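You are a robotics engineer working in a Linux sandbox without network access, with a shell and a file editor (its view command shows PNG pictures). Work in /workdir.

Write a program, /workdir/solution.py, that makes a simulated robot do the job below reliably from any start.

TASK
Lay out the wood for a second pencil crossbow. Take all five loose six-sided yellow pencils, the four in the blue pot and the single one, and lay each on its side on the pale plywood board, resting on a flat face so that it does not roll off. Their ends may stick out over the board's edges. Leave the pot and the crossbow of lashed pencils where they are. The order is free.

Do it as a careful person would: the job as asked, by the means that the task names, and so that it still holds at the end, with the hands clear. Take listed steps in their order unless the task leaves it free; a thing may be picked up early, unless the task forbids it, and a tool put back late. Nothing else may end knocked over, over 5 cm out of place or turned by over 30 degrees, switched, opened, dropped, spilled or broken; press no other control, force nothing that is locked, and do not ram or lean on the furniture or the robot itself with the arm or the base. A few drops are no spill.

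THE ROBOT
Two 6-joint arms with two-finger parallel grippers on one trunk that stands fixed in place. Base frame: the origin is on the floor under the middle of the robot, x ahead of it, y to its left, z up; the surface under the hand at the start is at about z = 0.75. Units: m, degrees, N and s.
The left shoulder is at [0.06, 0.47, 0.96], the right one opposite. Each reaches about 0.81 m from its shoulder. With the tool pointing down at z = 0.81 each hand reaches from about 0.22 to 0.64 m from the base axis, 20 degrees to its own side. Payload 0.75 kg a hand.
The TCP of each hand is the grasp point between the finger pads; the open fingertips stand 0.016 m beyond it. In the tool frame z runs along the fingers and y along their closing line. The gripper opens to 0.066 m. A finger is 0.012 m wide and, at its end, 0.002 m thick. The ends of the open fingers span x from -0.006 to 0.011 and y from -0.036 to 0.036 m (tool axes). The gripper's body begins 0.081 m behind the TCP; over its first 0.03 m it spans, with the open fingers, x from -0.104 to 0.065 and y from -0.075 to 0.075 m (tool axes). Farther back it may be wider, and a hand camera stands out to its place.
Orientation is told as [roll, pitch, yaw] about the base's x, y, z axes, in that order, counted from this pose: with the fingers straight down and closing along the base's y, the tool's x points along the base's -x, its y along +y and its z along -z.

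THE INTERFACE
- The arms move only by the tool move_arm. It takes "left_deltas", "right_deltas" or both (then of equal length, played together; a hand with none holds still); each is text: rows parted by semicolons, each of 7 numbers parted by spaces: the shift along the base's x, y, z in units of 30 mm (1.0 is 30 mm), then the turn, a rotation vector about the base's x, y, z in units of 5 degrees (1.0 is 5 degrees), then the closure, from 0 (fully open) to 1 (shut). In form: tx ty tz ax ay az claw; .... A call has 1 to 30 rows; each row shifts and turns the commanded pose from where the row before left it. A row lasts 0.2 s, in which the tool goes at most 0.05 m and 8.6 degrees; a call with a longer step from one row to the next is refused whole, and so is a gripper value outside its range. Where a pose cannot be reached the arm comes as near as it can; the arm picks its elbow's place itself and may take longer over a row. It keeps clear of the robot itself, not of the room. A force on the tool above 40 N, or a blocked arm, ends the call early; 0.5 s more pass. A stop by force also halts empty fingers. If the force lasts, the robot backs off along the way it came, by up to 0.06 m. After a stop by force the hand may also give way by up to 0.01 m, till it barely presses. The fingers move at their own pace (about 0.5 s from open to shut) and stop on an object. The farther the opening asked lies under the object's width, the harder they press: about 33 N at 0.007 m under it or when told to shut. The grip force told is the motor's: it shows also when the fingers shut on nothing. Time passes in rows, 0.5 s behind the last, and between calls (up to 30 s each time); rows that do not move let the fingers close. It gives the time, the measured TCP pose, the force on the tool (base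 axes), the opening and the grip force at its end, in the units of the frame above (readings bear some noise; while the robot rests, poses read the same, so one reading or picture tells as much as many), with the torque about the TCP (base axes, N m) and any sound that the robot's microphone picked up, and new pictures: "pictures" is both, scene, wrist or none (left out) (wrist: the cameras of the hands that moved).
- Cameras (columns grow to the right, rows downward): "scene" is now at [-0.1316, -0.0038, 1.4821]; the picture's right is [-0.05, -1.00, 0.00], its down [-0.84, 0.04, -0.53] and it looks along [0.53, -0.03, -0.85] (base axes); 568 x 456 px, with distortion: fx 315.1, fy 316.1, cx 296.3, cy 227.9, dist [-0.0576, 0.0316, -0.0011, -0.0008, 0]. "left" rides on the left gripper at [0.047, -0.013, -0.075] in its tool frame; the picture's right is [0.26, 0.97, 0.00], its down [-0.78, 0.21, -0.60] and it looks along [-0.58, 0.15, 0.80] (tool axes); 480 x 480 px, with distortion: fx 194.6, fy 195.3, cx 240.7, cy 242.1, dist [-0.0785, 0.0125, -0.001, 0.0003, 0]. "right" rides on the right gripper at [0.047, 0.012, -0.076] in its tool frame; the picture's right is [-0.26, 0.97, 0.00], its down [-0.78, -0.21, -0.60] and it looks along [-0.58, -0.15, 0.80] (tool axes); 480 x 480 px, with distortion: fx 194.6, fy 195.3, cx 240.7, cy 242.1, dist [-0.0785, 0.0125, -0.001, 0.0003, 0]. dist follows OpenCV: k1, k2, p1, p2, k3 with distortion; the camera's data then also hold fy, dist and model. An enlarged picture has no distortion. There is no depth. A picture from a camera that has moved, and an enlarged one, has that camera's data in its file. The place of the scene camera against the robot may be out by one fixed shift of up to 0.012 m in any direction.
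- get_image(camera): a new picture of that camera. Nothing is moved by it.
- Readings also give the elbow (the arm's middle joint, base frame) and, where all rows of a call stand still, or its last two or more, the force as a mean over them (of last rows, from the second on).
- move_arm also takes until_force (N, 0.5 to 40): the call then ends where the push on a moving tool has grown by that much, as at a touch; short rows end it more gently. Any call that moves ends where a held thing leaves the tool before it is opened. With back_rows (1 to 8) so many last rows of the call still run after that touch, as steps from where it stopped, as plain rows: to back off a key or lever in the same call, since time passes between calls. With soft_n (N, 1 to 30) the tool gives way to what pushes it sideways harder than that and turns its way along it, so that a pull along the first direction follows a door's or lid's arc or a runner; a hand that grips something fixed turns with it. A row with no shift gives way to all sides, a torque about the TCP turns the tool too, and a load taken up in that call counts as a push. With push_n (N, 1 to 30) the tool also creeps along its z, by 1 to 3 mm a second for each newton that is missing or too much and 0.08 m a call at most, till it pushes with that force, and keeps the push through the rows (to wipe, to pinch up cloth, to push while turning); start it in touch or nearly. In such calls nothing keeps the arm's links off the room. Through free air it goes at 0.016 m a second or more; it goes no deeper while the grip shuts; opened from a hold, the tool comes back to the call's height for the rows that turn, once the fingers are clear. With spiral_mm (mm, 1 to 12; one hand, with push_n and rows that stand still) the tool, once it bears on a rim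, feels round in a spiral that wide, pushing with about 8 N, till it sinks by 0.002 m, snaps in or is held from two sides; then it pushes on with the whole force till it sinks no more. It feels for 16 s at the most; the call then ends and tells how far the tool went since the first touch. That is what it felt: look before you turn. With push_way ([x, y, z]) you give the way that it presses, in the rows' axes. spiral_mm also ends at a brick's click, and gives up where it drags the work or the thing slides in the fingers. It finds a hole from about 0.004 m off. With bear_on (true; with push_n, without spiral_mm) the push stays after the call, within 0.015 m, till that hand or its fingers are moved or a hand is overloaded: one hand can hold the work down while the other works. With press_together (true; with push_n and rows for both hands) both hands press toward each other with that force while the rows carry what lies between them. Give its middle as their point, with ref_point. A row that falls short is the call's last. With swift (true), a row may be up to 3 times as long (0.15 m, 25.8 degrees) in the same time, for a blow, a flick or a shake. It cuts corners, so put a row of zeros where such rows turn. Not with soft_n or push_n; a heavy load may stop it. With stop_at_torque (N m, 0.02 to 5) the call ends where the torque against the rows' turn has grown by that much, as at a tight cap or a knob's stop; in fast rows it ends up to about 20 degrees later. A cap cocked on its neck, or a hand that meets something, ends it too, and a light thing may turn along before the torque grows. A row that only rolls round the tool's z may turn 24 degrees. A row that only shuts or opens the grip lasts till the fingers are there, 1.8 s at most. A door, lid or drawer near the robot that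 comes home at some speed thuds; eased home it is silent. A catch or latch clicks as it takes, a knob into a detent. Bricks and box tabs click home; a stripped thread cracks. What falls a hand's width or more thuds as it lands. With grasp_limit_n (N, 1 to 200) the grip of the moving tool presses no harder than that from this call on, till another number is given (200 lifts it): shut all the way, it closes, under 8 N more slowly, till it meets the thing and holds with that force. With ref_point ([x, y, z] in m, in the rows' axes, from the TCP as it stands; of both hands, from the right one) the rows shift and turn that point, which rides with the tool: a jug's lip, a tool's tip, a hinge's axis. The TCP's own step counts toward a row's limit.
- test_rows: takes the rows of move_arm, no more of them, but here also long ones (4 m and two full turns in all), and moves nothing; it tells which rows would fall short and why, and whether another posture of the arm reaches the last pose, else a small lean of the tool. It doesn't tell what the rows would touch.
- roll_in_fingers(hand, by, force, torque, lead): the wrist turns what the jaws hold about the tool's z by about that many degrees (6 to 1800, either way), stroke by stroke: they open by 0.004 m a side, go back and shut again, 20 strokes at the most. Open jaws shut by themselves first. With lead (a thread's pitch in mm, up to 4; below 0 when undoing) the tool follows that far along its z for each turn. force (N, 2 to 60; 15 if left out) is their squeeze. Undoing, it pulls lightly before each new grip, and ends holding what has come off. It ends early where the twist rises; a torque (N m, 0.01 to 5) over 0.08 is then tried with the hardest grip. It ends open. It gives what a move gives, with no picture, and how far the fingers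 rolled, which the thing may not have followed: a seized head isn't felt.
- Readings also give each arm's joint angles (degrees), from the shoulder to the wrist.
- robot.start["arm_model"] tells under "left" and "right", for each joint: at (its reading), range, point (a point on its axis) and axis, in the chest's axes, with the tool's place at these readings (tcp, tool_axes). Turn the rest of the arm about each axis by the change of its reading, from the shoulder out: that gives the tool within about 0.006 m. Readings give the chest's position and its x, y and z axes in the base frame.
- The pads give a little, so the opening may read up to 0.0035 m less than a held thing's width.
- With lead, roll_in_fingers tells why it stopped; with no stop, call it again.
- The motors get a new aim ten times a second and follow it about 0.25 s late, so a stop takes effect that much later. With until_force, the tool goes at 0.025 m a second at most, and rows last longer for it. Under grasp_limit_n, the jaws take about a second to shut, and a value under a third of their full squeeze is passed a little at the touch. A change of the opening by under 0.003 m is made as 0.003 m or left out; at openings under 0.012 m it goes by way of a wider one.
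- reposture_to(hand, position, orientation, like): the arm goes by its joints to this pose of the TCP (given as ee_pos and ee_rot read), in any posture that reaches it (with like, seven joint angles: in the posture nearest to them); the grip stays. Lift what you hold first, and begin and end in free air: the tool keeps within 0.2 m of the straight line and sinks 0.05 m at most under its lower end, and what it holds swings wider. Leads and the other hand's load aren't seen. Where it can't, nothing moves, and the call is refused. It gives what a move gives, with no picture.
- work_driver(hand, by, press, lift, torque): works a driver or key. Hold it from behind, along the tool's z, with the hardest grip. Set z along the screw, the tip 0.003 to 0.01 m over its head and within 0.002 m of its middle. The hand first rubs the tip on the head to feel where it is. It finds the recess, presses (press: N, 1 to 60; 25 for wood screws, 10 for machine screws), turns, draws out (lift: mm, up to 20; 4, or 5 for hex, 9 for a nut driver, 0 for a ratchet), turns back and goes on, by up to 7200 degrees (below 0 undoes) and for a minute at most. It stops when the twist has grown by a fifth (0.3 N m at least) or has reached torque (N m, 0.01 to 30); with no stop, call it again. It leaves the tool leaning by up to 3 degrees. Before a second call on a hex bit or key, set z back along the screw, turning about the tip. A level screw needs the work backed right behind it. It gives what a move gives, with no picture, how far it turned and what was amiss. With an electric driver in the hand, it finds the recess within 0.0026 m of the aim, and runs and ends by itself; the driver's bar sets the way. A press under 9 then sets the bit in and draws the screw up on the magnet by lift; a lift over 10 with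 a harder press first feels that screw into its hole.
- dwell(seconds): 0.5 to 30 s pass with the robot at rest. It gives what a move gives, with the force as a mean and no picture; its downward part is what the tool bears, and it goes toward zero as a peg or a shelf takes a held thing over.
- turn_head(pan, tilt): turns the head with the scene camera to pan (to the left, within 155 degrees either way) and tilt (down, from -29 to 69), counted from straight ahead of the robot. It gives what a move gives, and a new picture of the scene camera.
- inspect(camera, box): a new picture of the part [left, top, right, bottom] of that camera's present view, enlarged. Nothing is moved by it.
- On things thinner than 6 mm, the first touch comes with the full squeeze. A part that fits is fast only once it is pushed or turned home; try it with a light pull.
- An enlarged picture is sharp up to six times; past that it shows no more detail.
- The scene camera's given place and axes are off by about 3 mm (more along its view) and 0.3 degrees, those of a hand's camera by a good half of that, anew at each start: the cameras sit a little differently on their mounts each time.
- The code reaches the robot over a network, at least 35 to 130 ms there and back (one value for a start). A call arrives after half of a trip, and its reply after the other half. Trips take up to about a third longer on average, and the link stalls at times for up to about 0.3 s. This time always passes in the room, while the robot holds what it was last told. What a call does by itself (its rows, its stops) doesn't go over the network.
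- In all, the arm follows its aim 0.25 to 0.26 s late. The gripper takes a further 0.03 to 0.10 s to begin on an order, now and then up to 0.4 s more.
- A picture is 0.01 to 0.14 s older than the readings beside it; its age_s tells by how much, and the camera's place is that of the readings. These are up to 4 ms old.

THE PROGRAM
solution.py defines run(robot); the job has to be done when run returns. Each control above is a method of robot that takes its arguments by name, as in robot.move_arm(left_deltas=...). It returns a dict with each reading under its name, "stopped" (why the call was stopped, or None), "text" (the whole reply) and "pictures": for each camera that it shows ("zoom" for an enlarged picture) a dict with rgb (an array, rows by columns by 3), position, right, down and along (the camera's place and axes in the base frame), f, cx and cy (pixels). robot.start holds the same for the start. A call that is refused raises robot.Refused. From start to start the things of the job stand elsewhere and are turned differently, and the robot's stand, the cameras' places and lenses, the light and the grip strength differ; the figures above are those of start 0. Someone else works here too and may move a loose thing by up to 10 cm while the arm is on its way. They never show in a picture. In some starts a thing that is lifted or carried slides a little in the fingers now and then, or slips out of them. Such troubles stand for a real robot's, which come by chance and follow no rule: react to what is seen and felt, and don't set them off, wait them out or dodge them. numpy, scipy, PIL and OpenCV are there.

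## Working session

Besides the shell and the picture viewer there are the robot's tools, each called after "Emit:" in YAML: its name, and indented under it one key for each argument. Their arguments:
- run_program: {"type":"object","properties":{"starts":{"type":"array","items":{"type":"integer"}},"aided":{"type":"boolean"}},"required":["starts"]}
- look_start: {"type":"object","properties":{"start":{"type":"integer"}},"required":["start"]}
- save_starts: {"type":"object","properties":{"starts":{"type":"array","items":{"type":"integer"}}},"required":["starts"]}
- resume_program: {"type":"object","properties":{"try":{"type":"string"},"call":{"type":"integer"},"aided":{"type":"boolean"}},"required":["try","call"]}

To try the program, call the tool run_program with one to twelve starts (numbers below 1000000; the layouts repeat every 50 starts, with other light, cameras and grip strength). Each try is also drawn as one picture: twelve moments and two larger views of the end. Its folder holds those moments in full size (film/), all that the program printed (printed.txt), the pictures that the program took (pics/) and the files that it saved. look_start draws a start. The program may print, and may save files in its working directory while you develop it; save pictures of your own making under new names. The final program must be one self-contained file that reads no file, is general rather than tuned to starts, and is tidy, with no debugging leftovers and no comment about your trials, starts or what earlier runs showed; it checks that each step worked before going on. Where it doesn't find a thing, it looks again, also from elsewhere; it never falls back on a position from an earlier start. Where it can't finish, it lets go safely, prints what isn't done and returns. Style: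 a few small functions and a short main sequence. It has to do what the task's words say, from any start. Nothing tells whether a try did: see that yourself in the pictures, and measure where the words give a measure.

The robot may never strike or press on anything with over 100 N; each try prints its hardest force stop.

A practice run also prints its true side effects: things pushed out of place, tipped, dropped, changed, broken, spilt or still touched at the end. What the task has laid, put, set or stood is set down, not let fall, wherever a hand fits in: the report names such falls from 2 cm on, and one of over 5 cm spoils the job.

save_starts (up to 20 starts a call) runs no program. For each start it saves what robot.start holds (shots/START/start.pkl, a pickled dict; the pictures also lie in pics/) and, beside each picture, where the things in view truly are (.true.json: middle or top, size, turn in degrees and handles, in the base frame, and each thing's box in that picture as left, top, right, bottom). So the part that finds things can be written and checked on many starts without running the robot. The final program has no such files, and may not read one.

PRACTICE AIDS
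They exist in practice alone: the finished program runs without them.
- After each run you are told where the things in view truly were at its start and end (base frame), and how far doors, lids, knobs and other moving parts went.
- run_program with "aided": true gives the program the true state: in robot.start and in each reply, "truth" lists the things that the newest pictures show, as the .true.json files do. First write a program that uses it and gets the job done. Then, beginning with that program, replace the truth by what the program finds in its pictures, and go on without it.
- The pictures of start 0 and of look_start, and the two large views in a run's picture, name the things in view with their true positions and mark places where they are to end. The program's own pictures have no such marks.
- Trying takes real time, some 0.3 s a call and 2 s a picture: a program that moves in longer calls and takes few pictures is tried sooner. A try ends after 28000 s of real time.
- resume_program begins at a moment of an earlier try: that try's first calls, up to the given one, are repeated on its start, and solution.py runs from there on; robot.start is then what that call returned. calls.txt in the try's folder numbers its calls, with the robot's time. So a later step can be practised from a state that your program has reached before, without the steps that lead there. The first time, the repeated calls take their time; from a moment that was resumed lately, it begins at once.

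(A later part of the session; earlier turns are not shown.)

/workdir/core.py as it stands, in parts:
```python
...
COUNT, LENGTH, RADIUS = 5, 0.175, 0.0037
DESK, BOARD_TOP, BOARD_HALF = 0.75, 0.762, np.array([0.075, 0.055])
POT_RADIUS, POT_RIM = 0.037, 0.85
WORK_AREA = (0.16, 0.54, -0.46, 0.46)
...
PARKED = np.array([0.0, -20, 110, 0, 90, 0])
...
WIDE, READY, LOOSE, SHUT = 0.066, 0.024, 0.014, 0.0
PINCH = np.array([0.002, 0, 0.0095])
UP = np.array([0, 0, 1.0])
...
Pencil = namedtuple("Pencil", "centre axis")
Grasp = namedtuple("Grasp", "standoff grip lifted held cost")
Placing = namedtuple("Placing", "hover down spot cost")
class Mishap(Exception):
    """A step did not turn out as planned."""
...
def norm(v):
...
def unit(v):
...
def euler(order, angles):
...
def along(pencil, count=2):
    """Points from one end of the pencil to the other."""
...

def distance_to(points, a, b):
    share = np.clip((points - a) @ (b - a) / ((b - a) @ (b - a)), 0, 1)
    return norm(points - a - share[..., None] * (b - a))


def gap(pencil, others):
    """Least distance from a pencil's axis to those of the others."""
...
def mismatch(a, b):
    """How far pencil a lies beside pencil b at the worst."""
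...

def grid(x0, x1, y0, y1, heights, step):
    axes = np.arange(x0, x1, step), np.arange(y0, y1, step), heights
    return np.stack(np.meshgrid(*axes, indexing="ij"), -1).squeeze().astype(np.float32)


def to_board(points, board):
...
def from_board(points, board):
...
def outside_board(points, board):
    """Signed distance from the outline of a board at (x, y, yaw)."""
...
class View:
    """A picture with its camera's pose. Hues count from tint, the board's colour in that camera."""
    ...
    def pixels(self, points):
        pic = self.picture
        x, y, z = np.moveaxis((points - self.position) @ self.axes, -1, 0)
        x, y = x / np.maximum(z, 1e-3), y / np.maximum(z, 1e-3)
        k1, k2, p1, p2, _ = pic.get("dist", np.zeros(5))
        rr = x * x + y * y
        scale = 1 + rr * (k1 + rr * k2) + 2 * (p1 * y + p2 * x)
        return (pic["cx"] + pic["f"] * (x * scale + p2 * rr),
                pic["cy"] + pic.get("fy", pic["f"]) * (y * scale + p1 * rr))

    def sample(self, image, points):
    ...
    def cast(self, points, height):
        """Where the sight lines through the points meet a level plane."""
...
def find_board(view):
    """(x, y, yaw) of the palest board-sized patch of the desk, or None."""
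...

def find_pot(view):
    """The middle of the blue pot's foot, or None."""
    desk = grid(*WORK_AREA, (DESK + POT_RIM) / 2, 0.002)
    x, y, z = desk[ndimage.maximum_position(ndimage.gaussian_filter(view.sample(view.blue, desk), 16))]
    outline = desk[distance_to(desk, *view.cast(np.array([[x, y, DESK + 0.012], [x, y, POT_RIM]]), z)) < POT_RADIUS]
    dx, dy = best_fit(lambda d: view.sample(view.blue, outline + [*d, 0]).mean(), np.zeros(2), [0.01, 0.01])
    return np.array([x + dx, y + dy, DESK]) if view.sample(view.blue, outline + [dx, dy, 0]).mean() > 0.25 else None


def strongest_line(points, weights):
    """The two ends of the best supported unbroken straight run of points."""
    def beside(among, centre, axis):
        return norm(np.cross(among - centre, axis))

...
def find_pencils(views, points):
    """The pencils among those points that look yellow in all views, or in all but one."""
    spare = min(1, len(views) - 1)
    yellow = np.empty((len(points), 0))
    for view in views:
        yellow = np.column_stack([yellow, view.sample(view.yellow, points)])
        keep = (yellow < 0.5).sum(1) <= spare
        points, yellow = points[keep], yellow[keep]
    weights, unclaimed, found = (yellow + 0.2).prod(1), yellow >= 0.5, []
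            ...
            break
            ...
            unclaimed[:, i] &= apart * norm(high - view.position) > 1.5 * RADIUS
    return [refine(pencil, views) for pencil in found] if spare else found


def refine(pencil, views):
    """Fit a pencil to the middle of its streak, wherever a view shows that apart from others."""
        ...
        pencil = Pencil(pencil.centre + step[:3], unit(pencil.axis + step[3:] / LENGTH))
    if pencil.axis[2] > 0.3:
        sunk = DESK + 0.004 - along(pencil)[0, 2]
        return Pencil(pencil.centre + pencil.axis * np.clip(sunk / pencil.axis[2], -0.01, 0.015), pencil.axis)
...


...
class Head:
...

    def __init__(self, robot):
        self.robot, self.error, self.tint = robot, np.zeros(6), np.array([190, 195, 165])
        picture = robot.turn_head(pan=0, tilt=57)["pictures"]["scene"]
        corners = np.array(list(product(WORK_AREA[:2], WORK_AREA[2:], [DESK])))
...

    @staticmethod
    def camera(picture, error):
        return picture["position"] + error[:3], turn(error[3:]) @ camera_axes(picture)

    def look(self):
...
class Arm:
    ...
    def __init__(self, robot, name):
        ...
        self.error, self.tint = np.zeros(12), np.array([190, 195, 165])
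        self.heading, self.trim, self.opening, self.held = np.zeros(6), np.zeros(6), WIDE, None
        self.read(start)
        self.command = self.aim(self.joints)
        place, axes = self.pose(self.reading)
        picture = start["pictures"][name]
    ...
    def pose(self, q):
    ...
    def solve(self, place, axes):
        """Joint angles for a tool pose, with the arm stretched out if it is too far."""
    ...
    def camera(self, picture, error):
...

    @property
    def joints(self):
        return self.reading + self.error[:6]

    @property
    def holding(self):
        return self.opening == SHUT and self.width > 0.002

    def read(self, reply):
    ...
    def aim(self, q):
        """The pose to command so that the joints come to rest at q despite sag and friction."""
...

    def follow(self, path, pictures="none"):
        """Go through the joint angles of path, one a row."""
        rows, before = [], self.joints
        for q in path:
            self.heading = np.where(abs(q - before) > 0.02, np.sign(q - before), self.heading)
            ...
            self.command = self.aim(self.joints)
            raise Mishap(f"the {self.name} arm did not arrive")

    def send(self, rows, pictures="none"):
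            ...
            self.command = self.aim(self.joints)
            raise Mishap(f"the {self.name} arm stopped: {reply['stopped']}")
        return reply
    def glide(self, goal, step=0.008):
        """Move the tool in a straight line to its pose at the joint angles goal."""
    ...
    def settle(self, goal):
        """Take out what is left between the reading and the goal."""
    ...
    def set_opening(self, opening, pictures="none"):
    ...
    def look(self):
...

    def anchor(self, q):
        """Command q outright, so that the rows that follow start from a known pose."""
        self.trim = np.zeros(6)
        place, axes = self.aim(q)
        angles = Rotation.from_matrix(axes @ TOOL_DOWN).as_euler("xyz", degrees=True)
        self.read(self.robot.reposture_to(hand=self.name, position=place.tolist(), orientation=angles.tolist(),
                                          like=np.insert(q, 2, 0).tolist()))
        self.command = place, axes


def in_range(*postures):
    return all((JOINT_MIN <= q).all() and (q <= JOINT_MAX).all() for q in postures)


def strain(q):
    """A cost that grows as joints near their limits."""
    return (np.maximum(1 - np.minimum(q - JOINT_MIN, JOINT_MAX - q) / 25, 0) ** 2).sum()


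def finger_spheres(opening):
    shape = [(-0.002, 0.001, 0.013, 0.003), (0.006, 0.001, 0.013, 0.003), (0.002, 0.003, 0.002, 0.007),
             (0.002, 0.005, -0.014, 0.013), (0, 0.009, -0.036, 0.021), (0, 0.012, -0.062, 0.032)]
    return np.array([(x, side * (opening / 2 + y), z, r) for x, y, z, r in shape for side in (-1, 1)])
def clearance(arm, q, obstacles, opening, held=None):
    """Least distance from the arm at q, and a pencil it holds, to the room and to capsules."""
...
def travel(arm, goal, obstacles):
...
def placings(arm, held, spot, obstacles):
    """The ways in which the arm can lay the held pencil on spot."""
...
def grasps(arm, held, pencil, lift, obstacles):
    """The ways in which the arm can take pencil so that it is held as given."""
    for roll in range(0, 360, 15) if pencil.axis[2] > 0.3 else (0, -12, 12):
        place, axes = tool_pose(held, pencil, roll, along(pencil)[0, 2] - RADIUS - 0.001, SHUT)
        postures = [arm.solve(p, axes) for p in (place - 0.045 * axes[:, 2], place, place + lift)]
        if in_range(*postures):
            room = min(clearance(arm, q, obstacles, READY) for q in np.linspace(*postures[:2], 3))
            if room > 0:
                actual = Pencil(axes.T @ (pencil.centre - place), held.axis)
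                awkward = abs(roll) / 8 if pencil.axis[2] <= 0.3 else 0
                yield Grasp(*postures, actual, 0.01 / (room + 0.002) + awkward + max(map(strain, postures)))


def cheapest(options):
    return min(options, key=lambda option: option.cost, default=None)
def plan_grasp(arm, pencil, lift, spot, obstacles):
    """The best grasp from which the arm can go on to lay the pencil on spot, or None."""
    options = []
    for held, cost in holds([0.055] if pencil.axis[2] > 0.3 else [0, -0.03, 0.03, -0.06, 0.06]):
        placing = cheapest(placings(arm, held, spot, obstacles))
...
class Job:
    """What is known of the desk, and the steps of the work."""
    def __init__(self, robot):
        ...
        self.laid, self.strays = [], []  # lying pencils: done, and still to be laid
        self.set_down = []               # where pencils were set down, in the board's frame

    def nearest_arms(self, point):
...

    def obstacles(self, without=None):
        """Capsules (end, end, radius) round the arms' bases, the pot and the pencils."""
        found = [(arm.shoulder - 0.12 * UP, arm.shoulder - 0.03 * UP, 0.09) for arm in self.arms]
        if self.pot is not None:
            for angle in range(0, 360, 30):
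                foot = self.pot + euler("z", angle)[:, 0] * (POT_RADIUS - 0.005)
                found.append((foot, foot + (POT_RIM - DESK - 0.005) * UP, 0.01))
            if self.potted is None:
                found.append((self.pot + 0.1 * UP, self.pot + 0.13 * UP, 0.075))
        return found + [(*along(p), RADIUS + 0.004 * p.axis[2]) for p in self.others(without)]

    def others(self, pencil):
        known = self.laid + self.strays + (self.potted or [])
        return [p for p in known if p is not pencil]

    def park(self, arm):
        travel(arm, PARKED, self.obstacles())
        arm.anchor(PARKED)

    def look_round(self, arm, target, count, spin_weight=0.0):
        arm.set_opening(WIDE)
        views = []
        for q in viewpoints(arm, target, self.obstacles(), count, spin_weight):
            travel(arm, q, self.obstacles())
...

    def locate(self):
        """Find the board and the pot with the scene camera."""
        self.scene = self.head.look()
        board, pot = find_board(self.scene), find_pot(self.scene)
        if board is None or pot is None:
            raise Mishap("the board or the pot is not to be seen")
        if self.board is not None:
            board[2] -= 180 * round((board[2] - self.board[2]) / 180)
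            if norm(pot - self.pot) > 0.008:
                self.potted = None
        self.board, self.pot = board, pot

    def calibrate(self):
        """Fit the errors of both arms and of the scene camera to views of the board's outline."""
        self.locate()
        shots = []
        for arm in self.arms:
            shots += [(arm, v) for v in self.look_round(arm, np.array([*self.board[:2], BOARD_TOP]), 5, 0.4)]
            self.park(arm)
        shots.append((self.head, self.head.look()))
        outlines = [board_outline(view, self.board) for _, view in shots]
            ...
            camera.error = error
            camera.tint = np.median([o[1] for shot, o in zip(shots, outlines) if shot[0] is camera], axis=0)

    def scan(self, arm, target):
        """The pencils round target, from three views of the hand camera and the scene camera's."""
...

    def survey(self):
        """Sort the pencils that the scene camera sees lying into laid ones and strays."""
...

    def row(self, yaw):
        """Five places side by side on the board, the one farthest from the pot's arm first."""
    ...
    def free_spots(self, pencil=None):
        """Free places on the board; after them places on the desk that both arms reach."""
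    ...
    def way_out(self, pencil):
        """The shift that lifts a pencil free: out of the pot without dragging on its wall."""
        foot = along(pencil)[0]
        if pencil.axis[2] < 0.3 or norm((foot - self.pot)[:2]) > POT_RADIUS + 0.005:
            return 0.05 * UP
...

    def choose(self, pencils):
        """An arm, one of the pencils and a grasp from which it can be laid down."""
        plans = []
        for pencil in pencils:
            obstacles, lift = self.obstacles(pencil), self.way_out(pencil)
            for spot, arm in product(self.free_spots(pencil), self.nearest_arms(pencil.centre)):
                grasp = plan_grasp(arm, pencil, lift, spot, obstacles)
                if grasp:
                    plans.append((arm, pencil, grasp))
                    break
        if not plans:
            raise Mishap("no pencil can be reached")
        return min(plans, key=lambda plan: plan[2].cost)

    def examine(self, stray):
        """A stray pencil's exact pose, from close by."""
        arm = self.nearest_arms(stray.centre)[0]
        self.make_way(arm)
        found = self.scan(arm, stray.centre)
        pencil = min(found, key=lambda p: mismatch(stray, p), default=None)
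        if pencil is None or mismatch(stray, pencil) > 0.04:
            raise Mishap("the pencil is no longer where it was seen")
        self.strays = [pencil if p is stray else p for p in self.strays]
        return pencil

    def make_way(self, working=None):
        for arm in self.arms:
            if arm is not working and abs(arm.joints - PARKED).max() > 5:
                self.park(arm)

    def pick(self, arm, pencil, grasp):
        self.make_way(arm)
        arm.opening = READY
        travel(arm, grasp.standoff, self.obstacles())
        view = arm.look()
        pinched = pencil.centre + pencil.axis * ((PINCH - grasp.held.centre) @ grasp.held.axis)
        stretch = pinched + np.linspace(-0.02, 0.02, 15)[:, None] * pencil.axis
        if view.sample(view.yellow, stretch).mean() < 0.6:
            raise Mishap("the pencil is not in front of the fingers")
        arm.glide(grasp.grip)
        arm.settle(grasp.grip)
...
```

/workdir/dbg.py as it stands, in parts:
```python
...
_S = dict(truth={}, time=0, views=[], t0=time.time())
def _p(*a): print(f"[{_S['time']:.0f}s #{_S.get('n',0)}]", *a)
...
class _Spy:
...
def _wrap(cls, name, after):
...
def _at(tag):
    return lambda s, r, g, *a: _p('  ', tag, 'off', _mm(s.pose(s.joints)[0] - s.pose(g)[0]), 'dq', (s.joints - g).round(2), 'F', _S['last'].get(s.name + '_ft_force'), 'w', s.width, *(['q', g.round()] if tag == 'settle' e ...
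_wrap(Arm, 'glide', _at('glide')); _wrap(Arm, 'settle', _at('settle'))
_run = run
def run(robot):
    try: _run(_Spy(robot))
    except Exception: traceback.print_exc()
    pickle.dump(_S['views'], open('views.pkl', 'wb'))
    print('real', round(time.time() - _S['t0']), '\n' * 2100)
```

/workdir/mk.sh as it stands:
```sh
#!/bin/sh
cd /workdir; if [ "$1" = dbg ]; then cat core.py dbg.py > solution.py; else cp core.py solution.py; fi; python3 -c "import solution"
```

```bash
cd /workdir && python3 - <<'E'
import json
for t in json.load(open('shots/0/pics/000_right.true.json'))['things']+json.load(open('shots/0/pics/000_scene.true.json'))['things']:
    if 'pencil' not in t['name'] or 'cross' in t['name']: print(t['name'],t['centre'],t['size'],t['yaw'])
s=open('core.py').read()
def rep(a,b):
    global s
    assert s.count(a)==1,(s.count(a),a)
    s=s.replace(a,b)
rep('''    return [refine(pencil, views) for pencil in found] if spare else found''',
'''    if spare:
        found = [refine(pencil, views) for pencil in found]
    return [p for i, p in enumerate(found) if not among(p, found[:i], 0.005)]''')
rep('''def grid(x0, x1''','''def among(pencil, others, tolerance):
    return any(mismatch(pencil, other) < tolerance for other in others)


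def lies_under(a, b):
    steps = (along(b, 60)[:, None] - along(a, 60)).reshape(-1, 3)
    step = steps[norm(steps).argmin()]
    return norm(step) < 3 * RADIUS and step[2] > 0.003


def grid(x0, x1''')
rep('''    def beside(among, centre, axis):
        return norm(np.cross(among - centre, axis))''','''    def beside(cloud, centre, axis):
        return norm(np.cross(cloud - centre, axis))''')
rep('def follow(self, path, pictures="none"):','def follow(self, path):')
rep('''            self.command = self.aim(self.joints)
            raise Mishap(f"the {self.name} arm did not arrive")''','''            raise Mishap(f"the {self.name} arm did not arrive")''')
rep('''            self.command = self.aim(self.joints)
            raise Mishap(f"the {self.name} arm stopped''','''            raise Mishap(f"the {self.name} arm stopped''')
rep('''        self.command = place, axes


def in_range''','''        self.command = place, axes

    def back_off(self):
        """Take up from where a broken-off move has left the arm; an empty hand draws back."""
        if not self.holding:
            self.held, self.opening = None, max(self.opening, LOOSE)
        self.set_opening(self.opening)
        self.command = self.aim(self.joints)
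        place, axes = self.pose(self.joints)
        goal = self.solve(place + 0.03 * (UP if self.held else -axes[:, 2]), axes)
        if not self.parked and in_range(goal):
            self.glide(goal)


def in_range''')
rep('''    @property
    def holding(self):''','''    @property
    def parked(self):
        return abs(self.reading - PARKED).max() < 12 and abs(self.reading - PARKED)[:3].max() < 4

    @property
    def holding(self):''')
rep('Grasp = namedtuple("Grasp", "standoff grip lifted held cost")','Grasp = namedtuple("Grasp", "standoff grip lifted opening held cost")')
rep('''        if in_range(*postures):
            room = min(clearance(arm, q, obstacles, READY) for q in np.linspace(*postures[:2], 3))
            if room > 0:
                actual = Pencil(axes.T @ (pencil.centre - place), held.axis)
                awkward = abs(roll) / 8 if pencil.axis[2] <= 0.3 else 0
                yield Grasp(*postures, actual, 0.01 / (room + 0.002) + awkward + max(map(strain, postures)))
''','''        if not in_range(*postures):
            continue
        actual = Pencil(axes.T @ (pencil.centre - place), held.axis)
        cost = max(map(strain, postures)) + (0 if upright(pencil) else abs(roll) / 8)
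        for opening, least, tight in ((READY, 0, 0), (LOOSE, -0.0075, 6)):
            room = min(clearance(arm, q, obstacles, opening) for q in np.linspace(*postures[:2], 3))
            if room > least:
                yield Grasp(*postures, opening, actual, cost + tight + 0.01 / (room - least + 0.002) - 1000 * min(room, 0))
                break
''')
rep("range(0, 360, 15) if pencil.axis[2] > 0.3 else","range(0, 360, 15) if upright(pencil) else")
rep("[0.055] if pencil.axis[2] > 0.3 else","[0.055] if upright(pencil) else")
rep("    if pencil.axis[2] > 0.3:\n        sunk","    if upright(pencil):\n        sunk")
rep("if pencil.axis[2] < 0.3 or norm","if not upright(pencil) or norm")
rep('''def distance_to(points''','''def upright(pencil):
    return pencil.axis[2] > 0.3


def distance_to(points''')
rep('''        self.set_down = []               # where pencils were set down, in the board's frame
''','''        self.calibrated, self.interrupted, self.mishaps = False, False, 0
''')
rep('''        if self.pot is not None:
            for angle in range(0, 360, 30):
                foot = self.pot + euler("z", angle)[:, 0] * (POT_RADIUS - 0.005)
                found.append((foot, foot + (POT_RIM - DESK - 0.005) * UP, 0.01))
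            if self.potted is None:
                found.append((self.pot + 0.1 * UP, self.pot + 0.13 * UP, 0.075))
''','''        if self.pot is None:
            return found + [((DESK - 101) * UP, (DESK - 100) * UP, 100 + LENGTH)]
        for angle in range(0, 360, 30):
            foot = self.pot + euler("z", angle)[:, 0] * (POT_RADIUS - 0.005)
            found.append((foot, foot + (POT_RIM - DESK - 0.005) * UP, 0.01))
        if self.potted is None:
            found.append((self.pot + 0.1 * UP, self.pot + 0.13 * UP, 0.075))
''')
a=s.index('    def locate(self):'); b=s.index('    def calibrate')
s=s[:a]+'''    def locate(self):
        """Find the board and the pot with the scene camera. Laid pencils go along with the board."""
        self.scene = self.head.look()
        board, pot = find_board(self.scene), find_pot(self.scene)
        if board is None or pot is None:
            raise Mishap("the board or the pot is not to be seen")
        if self.board is not None:
            board[2] -= 180 * round((board[2] - self.board[2]) / 180)
            self.laid = [Pencil(from_board(to_board(p.centre, self.board), board),
                                euler("z", board[2] - self.board[2]) @ p.axis) for p in self.laid]
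            if norm(pot - self.pot) > 0.008:
                self.potted = None
        self.board, self.pot = board, pot

'''+s[b:]
rep('''            camera.tint = np.median([o[1] for shot, o in zip(shots, outlines) if shot[0] is camera], axis=0)
''','''            camera.tint = np.median([o[1] for shot, o in zip(shots, outlines) if shot[0] is camera], axis=0)
        self.calibrated = True
''')
a=s.index('    def survey(self):'); b=s.index('    def row(self')
s=s[:a]+'''    def lying(self, view):
        """The pencils that one view shows lying on the desk or the board."""
        plane = grid(*WORK_AREA, BOARD_TOP + RADIUS, 0.0015).reshape(-1, 3)
        plane = plane[unit(plane - view.position) @ view.axes[:, 2] > 0.6]
        for pencil in self.potted:
            plane = plane[distance_to(plane, *view.cast(along(pencil), BOARD_TOP + RADIUS)) > 0.012]
        return find_pencils([view], plane)

    def survey(self):
        """Find what stands in the pot, and sort the lying pencils into laid ones and strays."""
        self.locate()
        if self.potted is None:
            found = self.scan(self.nearest_arms(self.pot)[0], self.pot + 0.13 * UP)
            self.potted = [p for p in found if along(p)[1, 2] > POT_RIM - 0.02]
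        lying = self.lying(self.scene)
        flat = [p for p in lying if outside_board(p.centre, self.board) < -0.006 and gap(p, without(lying, p)) > RADIUS]
        set_down, self.laid = self.laid, []
        for spot in set_down:
            flat.sort(key=lambda p: mismatch(p, spot))
            if flat and mismatch(flat[0], spot) < 0.014:
                self.laid.append(flat.pop(0))
        strays = sorted(without(lying, *self.laid), key=lambda p: outside_board(p.centre, self.board))
        self.strays = strays[:COUNT - len(self.laid)]

    def search(self):
        """Look for a missing pencil from above with the hand cameras."""
        for y, x in product((-0.3, -0.1, 0.1, 0.3), (0.26, 0.42)):
            target = np.array([x, y, DESK + 0.05])
            seen = self.lying(*self.look_round(self.nearest_arms(target)[0], target, 1))
            self.strays = [p for p in seen if not among(p, self.laid, 0.014)]
            if self.strays:
                return
        raise Mishap("a pencil is nowhere to be seen")

'''+s[b:]
rep('''    def others(self, pencil):
        known = self.laid + self.strays + (self.potted or [])
        return [p for p in known if p is not pencil]
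''','''    def others(self, pencil):
        return without(self.laid + self.strays + (self.potted or []), pencil)
''')
rep("def obstacles(self, without=None):","def obstacles(self, apart_from=None):")
rep("for p in self.others(without)]","for p in self.others(apart_from)]")
rep('''def among(pencil''','''def without(pencils, *some):
    return [p for p in pencils if not any(p is other for other in some)]


def among(pencil''')
rep('''    def park(self, arm):
        travel(arm, PARKED, self.obstacles())
        arm.anchor(PARKED)

    def look_round(self, arm, target, count, spin_weight=0.0):
        arm.set_opening(WIDE)
''','''    def make_way(self, working=None):
        """Park the arms that have nothing to do."""
        for arm in self.arms:
            if arm is not working and not arm.parked:
                travel(arm, PARKED + arm.error[:6], self.obstacles())
                arm.anchor(PARKED + arm.error[:6])

    def look_round(self, arm, target, count, spin_weight=0.0):
        self.make_way(arm)
        arm.set_opening(WIDE)
''')
rep("        return abs(self.reading - PARKED).max() < 12 and abs(self.reading - PARKED)[:3].max() < 4","        return abs(self.reading - PARKED).max() < 4")
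rep('''        shots = []
        for arm in self.arms:
            shots += [(arm, v) for v in self.look_round(arm, np.array([*self.board[:2], BOARD_TOP]), 5, 0.4)]
            self.park(arm)
''','''        middle = np.array([*self.board[:2], BOARD_TOP])
        shots = [(arm, view) for arm in self.arms for view in self.look_round(arm, middle, 5, 0.4)]
        self.make_way()
''')
a=s.index('    def choose(self')
s=s[:a]+'''    def choose(self, pencils):
        """An arm, one of the pencils and a grasp from which it can be laid down."""
        plans = []
        for pencil in pencils:
            obstacles, lift = self.obstacles(pencil), self.way_out(pencil)
            buried = any(lies_under(pencil, other) for other in without(pencils, pencil))
            for spot, arm in product(self.free_spots(pencil), self.nearest_arms(pencil.centre)):
                grasp = plan_grasp(arm, pencil, lift, spot, obstacles)
                if grasp:
                    plans.append((grasp.cost + 10 * buried, arm, pencil, grasp))
                    break
        if not plans:
            raise Mishap("no pencil can be reached")
        return min(plans, key=lambda plan: plan[0])[1:]

    def examine(self, stray):
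        """The exact poses of a stray pencil and of the strays that touch it, from close by."""
        found = self.scan(self.nearest_arms(stray.centre)[0], stray.centre)
        heap = [p for p in self.strays if gap(p, [stray]) < 3 * RADIUS]
        exact = []
        for pencil in heap:
            found.sort(key=lambda p: mismatch(pencil, p))
            if found and mismatch(pencil, found[0]) < 0.04 and not among(found[0], self.laid, 0.005):
                exact.append(found.pop(0))
        if not exact:
            raise Mishap("the pencil is no longer where it was seen")
        self.strays = without(self.strays, *heap) + exact
        return exact

    def pick(self, arm, pencil, grasp):
        self.make_way(arm)
        arm.opening = grasp.opening
        travel(arm, grasp.standoff, self.obstacles())
        view = arm.look()
        pinched = pencil.centre + pencil.axis * ((PINCH - grasp.held.centre) @ grasp.held.axis)
        stretch = pinched + np.linspace(-0.02, 0.02, 15)[:, None] * pencil.axis
        if view.sample(view.yellow, stretch).mean() < 0.6:
            raise Mishap("the pencil is not in front of the fingers")
        arm.glide(grasp.grip)
        arm.settle(grasp.grip)
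        place, axes = arm.pose(arm.joints)
        arm.held = Pencil(axes.T @ (pencil.centre - place) * [1, 0, 1], unit(axes.T @ pencil.axis * [1, 0, 1]))
        arm.set_opening(SHUT)
        if not arm.holding:
            raise Mishap("the fingers did not shut on one pencil")
        self.strays = without(self.strays, pencil)
        arm.glide(grasp.lifted, 0.012)

    def lay(self, arm):
        obstacles = self.obstacles()
        options = (cheapest(placings(arm, arm.held, spot, obstacles)) for spot in self.free_spots())
        placing = next(filter(None, options), None)
        if placing is None:
            raise Mishap("there is no place to lay the pencil")
        travel(arm, placing.hover, obstacles)
        if board_has_moved(arm.look(), self.board):
            raise Mishap("the board has been moved")
        if not arm.holding:
            raise Mishap("the pencil has left the fingers")
        arm.set_down(placing)
        self.laid.append(placing.spot)

    def fetch(self):
        """Pick up the next pencil and tell which arm has it. After a mishap another comes first."""
        if not self.strays and not self.potted:
            self.search()
        turn_of = self.mishaps % (len(self.strays) + bool(self.potted))
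        from_pot = turn_of == len(self.strays)
        arm, pencil, grasp = self.choose(self.potted if from_pot else self.examine(self.strays[turn_of]))
        self.pick(arm, pencil, grasp)
        return arm


def run(robot):
    pass
'''
open('core.py','w').write(s)
E
```

```text
plywood board [0.288, -0.028, 0.756] [0.15, 0.11, 0.012] 159.0Traceback (most recent call last):
  File "<stdin>", line 3, in <module>
KeyError: 'size'
```

```bash
cd /workdir && cat > ed.py <<'E'
class F:
    def __init__(s,p='core.py'): s.p=p; s.s=open(p).read()
    def rep(s,a,b):
        if s.s.count(a)!=1: print('!!! MISS',s.s.count(a),a[:70]); return
        s.s=s.s.replace(a,b); s.save()
    def cut(s,a,b,t):
        i=s.s.index(a); j=s.s.index(b,i) if b else len(s.s)
        s.s=s.s[:i]+t+s.s[j:]; s.save()
    def save(s): open(s.p,'w').write(s.s)
f=F(); rep=f.rep; cut=f.cut
E
python3 - <<'E'
from ed import *
rep('''    return [refine(pencil, views) for pencil in found] if spare else found''',
'''    if spare:
        found = [refine(pencil, views) for pencil in found]
    return [p for i, p in enumerate(found) if not among(p, found[:i], 0.005)]''')
rep('''def grid(x0, x1''','''def among(pencil, others, tolerance):
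    return any(mismatch(pencil, other) < tolerance for other in others)


def without(pencils, *some):
    return [p for p in pencils if not any(p is other for other in some)]


def lies_under(a, b):
    steps = (along(b, 60)[:, None] - along(a, 60)).reshape(-1, 3)
    step = steps[norm(steps).argmin()]
    return norm(step) < 3 * RADIUS and step[2] > 0.003


def grid(x0, x1''')
rep('''    def beside(among, centre, axis):
        return norm(np.cross(among - centre, axis))''','''    def beside(cloud, centre, axis):
        return norm(np.cross(cloud - centre, axis))''')
rep('def follow(self, path, pictures="none"):','def follow(self, path):')
rep('''            self.command = self.aim(self.joints)
            raise Mishap(f"the {self.name} arm did not arrive")''','''            raise Mishap(f"the {self.name} arm did not arrive")''')
rep('''            self.command = self.aim(self.joints)
            raise Mishap(f"the {self.name} arm stopped''','''            raise Mishap(f"the {self.name} arm stopped''')
rep('''        self.command = place, axes


def in_range''','''        self.command, self.parked = (place, axes), True

    def back_off(self):
        """Take up from where a broken-off move has left the arm, and get clear."""
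        if self.holding:
            self.set_opening(SHUT)
        else:
            self.held = None
            self.set_opening(min(max(self.width + 0.008, LOOSE), WIDE))
        self.command = self.aim(self.joints)
        place, axes = self.pose(self.joints)
        goal = self.solve(place + 0.03 * (UP if self.held else -axes[:, 2]), axes)
        if in_range(goal):
            self.glide(goal)


def in_range''')
rep('''        rows, before = [], self.joints
''','''        rows, before, self.parked = [], self.joints, False
''')
rep('''        self.heading, self.trim, self.opening, self.held = np.zeros(6), np.zeros(6), WIDE, None
''','''        self.heading, self.trim = np.zeros(6), np.zeros(6)
        self.opening, self.held, self.parked = WIDE, None, False
''')
rep('''    def anchor(self, q):
        """Command q outright, so that the rows that follow start from a known pose."""
        self.trim = np.zeros(6)
        place, axes = self.aim(q)''','''    def anchor(self):
        """Command the parked posture outright, so that the rows that follow start from a known pose."""
        self.trim = np.zeros(6)
        place, axes = self.aim(PARKED)''')
rep("like=np.insert(q, 2, 0)","like=np.insert(PARKED, 2, 0)")
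rep("self.opening == SHUT and self.width > 0.002","self.opening == SHUT and 0.002 < self.width < 0.0095")
rep('"standoff grip lifted held cost"','"standoff grip lifted opening held cost"')
cut('''        if in_range(*postures):
            room = min''','def cheapest','''        if not in_range(*postures):
            continue
        actual = Pencil(axes.T @ (pencil.centre - place), held.axis)
        cost = max(map(strain, postures)) + (0 if upright(pencil) else abs(roll) / 8)
        for opening, least in (READY, 0), (LOOSE, 0 if upright(pencil) else -2 * RADIUS):
            room = min(clearance(arm, q, obstacles, opening) for q in np.linspace(*postures[:2], 3))
            if room > least:
                tight = 600 * (READY - opening) + 0.01 / (max(room, 0) + 0.002) - 1000 * min(room, 0)
                yield Grasp(*postures, opening, actual, cost + tight)
                break


''')
rep("range(0, 360, 15) if pencil.axis[2] > 0.3 else","range(0, 360, 15) if upright(pencil) else")
rep("[0.055] if pencil.axis[2] > 0.3 else","[0.055] if upright(pencil) else")
rep("    if pencil.axis[2] > 0.3:\n        sunk","    if upright(pencil):\n        sunk")
rep("if pencil.axis[2] < 0.3 or norm","if not upright(pencil) or norm")
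rep('''def distance_to(points''','''def upright(pencil):
    return pencil.axis[2] > 0.3


def distance_to(points''')
cut('''        picture = robot.turn_head(pan=0''','    @staticmethod\n    def camera','''        self.pan = self.box = None

    def face(self, pan):
        """Turn the head, and frame the work area."""
        if pan != self.pan:
            picture = self.robot.turn_head(pan=pan, tilt=57)["pictures"]["scene"]
            corners = np.array(list(product(WORK_AREA[:2], WORK_AREA[2:], [DESK])))
            pixels = np.transpose(View(picture, *self.camera(picture, self.error), self.tint).pixels(corners))
            pixels = np.clip(pixels, 0, picture["rgb"].shape[1::-1]).astype(int)
            self.pan, self.box = pan, pixels.min(0).tolist() + pixels.max(0).tolist()

''')
rep('''def find_pot(view):''','''def board_has_moved(view, board):
    """Whether pale wood shows outside the board's last known outline."""
    (x, y, _), reach, step = board, 0.16, 0.003
    plane = grid(x - reach, x + reach, y - reach, y + reach, BOARD_TOP, step)
    pale, outside = view.sample(view.pale, plane), outside_board(plane, board)
    wood = ndimage.binary_opening(pale > 0.75 * np.percentile(pale[outside < 0], 90), iterations=2)
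    return (wood & (outside > 0.008)).sum() * step ** 2 > 0.0004


def find_pot(view):''')
rep('''        rr = x * x + y * y
''','''        rr = np.minimum(x * x + y * y, 4)
''')
rep('''        self.set_down = []               # where pencils were set down, in the board's frame
''','''        self.refused, self.mishaps = robot.Refused, 0
        self.calibrated = self.interrupted = self.done = False

    def holder(self):
        return next((arm for arm in self.arms if arm.holding), None)
''')
cut('''        if self.pot is not None:
            for angle''','        return found + [(*along(p)','''        if self.pot is None:
            return found + [((DESK - 101) * UP, (DESK - 100) * UP, 100 + LENGTH)]  # a pencil may stand anywhere
        for angle in range(0, 360, 30):
            foot = self.pot + euler("z", angle)[:, 0] * (POT_RADIUS - 0.005)
            found.append((foot, foot + (POT_RIM - DESK - 0.005) * UP, 0.01))
        if self.potted is None:
            found.append((self.pot + 0.1 * UP, self.pot + 0.13 * UP, 0.075))
''')
rep("def obstacles(self, without=None):","def obstacles(self, apart_from=None):")
rep("for p in self.others(without)]","for p in self.others(apart_from)]")
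cut('    def others(self, pencil):','        views = []\n        for q in viewpoints','''    def others(self, pencil):
        return without(self.laid + self.strays + (self.potted or []), pencil)

    def make_way(self, working=None):
        """Park the arms that have nothing to do."""
        for arm in self.arms:
            if arm is not working and not arm.parked:
                travel(arm, PARKED, self.obstacles())
                arm.anchor()

    def look_round(self, arm, target, count, spin_weight=0.0):
        self.make_way(arm)
        arm.opening = WIDE
''')
cut('    def locate(self):','    def calibrate','''    def locate(self):
        """Find the board and the pot with the scene camera. Laid pencils go along with the board."""
        for pan in (0, 25, -25):
            self.head.face(pan)
            self.scene = self.head.look()
            board, pot = find_board(self.scene), find_pot(self.scene)
            if board is not None and pot is not None:
                break
        else:
            raise Mishap("the board or the pot is not to be seen")
        if self.board is not None:
            board[2] -= 180 * round((board[2] - self.board[2]) / 180)
            self.laid = [Pencil(from_board(to_board(p.centre, self.board), board),
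                                euler("z", board[2] - self.board[2]) @ p.axis) for p in self.laid]
        self.board, self.pot = board, pot

''')
cut('        shots = []\n','        shots.append((self.head','''        middle = np.array([*self.board[:2], BOARD_TOP])
        shots = [(arm, view) for arm in self.arms for view in self.look_round(arm, middle, 5, 0.4)]
        self.make_way()
''')
rep('''if shot[0] is camera], axis=0)
''','''if shot[0] is camera], axis=0)
        self.calibrated = True
''')
cut('    def survey(self):','    def row(self','''    def lying(self, view):
        """The pencils that one view shows lying on the desk or the board."""
        plane = grid(*WORK_AREA, BOARD_TOP + RADIUS, 0.0015).reshape(-1, 3)
        for pencil in self.potted:
            plane = plane[distance_to(plane, *view.cast(along(pencil), BOARD_TOP + RADIUS)) > 0.012]
        return find_pencils([view], plane)

    def survey(self):
        """Find what stands in the pot, and sort the lying pencils into laid ones and strays."""
        self.locate()
        if not self.holder():
            self.potted = None
            found = self.scan(self.nearest_arms(self.pot)[0], self.pot + 0.13 * UP)
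            self.potted = [p for p in found if along(p)[:, 2].max() > POT_RIM - 0.02]
        lying = self.lying(self.scene)
        flat = [p for p in lying if outside_board(p.centre, self.board) < -0.006 and gap(p, without(lying, p)) > RADIUS]
        set_down, self.laid = self.laid, []
        for spot in set_down:
            flat.sort(key=lambda p: mismatch(p, spot))
            if flat and mismatch(flat[0], spot) < 0.014:
                self.laid.append(flat.pop(0))
        strays = sorted(without(lying, *self.laid), key=lambda p: outside_board(p.centre, self.board))
        self.strays, self.done = strays[:COUNT - len(self.laid)], len(self.laid) == COUNT

    def search(self):
        """Look for a missing pencil with the hand cameras."""
        for y, x in product((-0.3, -0.1, 0.1, 0.3), (0.26, 0.42)):
            target = np.array([x, y, DESK + 0.05])
            seen = self.lying(*self.look_round(self.nearest_arms(target)[0], target, 1))
            self.strays = [p for p in seen if not among(p, self.laid, 0.014)]
            if self.strays:
                return
        raise Mishap("a pencil is nowhere to be seen")

''')
cut('    def choose(self',None,'''    def choose(self, pencils):
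        """An arm, one of the pencils and a grasp from which it can be laid down."""
        plans = []
        for pencil in pencils:
            obstacles, lift = self.obstacles(pencil), self.way_out(pencil)
            buried = any(lies_under(pencil, other) for other in without(pencils, pencil))
            for spot, arm in product(self.free_spots(pencil), self.nearest_arms(pencil.centre)):
                grasp = plan_grasp(arm, pencil, lift, spot, obstacles)
                if grasp:
                    detour = outside_board(spot.centre, self.board) > 0
                    plans.append((grasp.cost + 10 * buried + 5 * detour, arm, pencil, grasp))
                    break
        if not plans:
            raise Mishap("no pencil can be reached")
        return min(plans, key=lambda plan: plan[0])[1:]

    def examine(self, stray):
        """The exact poses of a stray pencil and of the strays that touch it, from close by."""
        found = self.scan(self.nearest_arms(stray.centre)[0], stray.centre)
        heap, exact = [p for p in self.strays if gap(p, [stray]) < 3 * RADIUS], []
        for pencil in heap:
            found.sort(key=lambda p: mismatch(pencil, p))
            if found and mismatch(pencil, found[0]) < 0.04 and not among(found[0], self.laid, 0.005):
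                exact.append(found.pop(0))
        if not exact:
            raise Mishap("the pencil is no longer where it was seen")
        self.strays = without(self.strays, *heap) + exact
        return exact

    def next_pencils(self):
        """The pencils to choose from: strays before the pot, but others after each mishap."""
        if not self.strays and not self.potted:
            self.search()
        index = self.mishaps % (len(self.strays) + bool(self.potted))
        return self.examine(self.strays[index]) if index < len(self.strays) else self.potted

    def pick(self, arm, pencil, grasp):
        self.make_way(arm)
        arm.opening = grasp.opening
        travel(arm, grasp.standoff, self.obstacles())
        view = arm.look()
        pinched = pencil.centre + pencil.axis * ((PINCH - grasp.held.centre) @ grasp.held.axis)
        stretch = pinched + np.linspace(-0.02, 0.02, 15)[:, None] * pencil.axis
        if view.sample(view.yellow, stretch).mean() < 0.6:
            raise Mishap("the pencil is not in front of the fingers")
        arm.glide(grasp.grip)
        arm.settle(grasp.grip)
        place, axes = arm.pose(arm.joints)
        arm.held = Pencil(axes.T @ (pencil.centre - place) * [1, 0, 1], unit(axes.T @ pencil.axis * [1, 0, 1]))
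        arm.set_opening(SHUT)
        arm.check_hold()
        self.strays, self.potted = without(self.strays, pencil), without(self.potted, pencil)
        arm.glide(grasp.lifted, 0.012)
        arm.check_hold()

    def lay(self, arm, checked=True):
        obstacles = self.obstacles()
        options = (cheapest(placings(arm, arm.held, spot, obstacles)) for spot in self.free_spots())
        placing = next(filter(None, options), None)
        if placing is None:
            raise Mishap("there is no place to lay the pencil")
        travel(arm, placing.hover, obstacles)
        if checked and board_has_moved(arm.look(), self.board):
            raise Mishap("the board has been moved")
        arm.trim[:] = 0
        for goal, step in (placing.down + 0.2 * (placing.hover - placing.down), 0.008), (placing.down, 0.003):
            arm.glide(goal, step)
            arm.settle(goal)
            arm.check_hold()
        arm.set_opening(LOOSE)
        arm.held = None
        self.laid.append(placing.spot)
        arm.glide(placing.hover, 0.005)

    def lay_next(self):
        self.make_way()
        if not self.calibrated:
            self.calibrate()
        self.survey()
        if not self.done:
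            if not self.holder():
                self.pick(*self.choose(self.next_pencils()))
            self.lay(self.holder())

    def wind_up(self):
        if self.holder():
            self.lay(self.holder(), checked=False)
        self.make_way()

    def attempt(self, step):
        """Do a step and tell whether it worked. After one that did not, the arms get clear first."""
        try:
            for arm in self.arms:
                if self.mishaps and not arm.parked:
                    arm.back_off()
            step()
            self.mishaps = 0
        except (Mishap, self.refused) as mishap:
            print(mishap)
            self.mishaps += 1
        return not self.mishaps


def run(robot):
    job = Job(robot)
    for _ in range(5 * COUNT):
        job.attempt(job.lay_next)
        if job.done or job.mishaps > 5:
            break
    if not any(job.attempt(job.wind_up) for _ in range(3)):
        print("Not done: the hands are not clear.")
    if job.done:
        print("All five pencils lie on the board.")
    else:
        print(f"Not done: {len(job.laid)} of the five pencils have been laid on the board.")
''')
rep("self.calibrated = self.interrupted = self.done = False","self.calibrated = self.done = False")
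d=F('dbg.py')
d.rep("_run = run\n","""_bhm = board_has_moved
def board_has_moved(view, board):
    r = _bhm(view, board); _p('   hover check', r); return r
_print = print
def print(*a): _print(*(('!!!', f"[{_S['time']:.0f}s #{_S.get('n',0)}]") if isinstance(a[0], Exception) else ()), *a)
_run = run
""")
d.rep("_wrap(Arm, 'glide', _at('glide')); ","")
d.rep(", 'dq', (s.joints - g).round(2)","")
d.rep("""    try: _run(_Spy(robot))
    except Exception: traceback.print_exc()
""","""    import contextlib, io
    buf = io.StringIO()
    with contextlib.redirect_stdout(buf):
        try: _run(_Spy(robot))
        except Exception: _print('!!!', traceback.format_exc())
    open('log.txt', 'w').write(buf.getvalue())
    lines = buf.getvalue().strip().split('\\n'); _print(*[l[:150] for l in lines[:-1] if l.startswith('!!!')], lines[-1], sep='\\n')
""")
d.rep(", '\\n' * 2100",", 'sim', _S['time']")
E
./mk.sh dbg; python3 -m pyflakes core.py 2>&1 | head; python3 an14.py runs/005_start2 102,104,106,99
```

```text
python3.13: No module named pyflakes
102,104,106,99 0.3
   [-0.2 -4.3 -0.8] 31.1 32
   [-1.9 -1.1 -0.9] 10.3 10
   [ 0.1 -0.6 -0.7] 12.9 12
```

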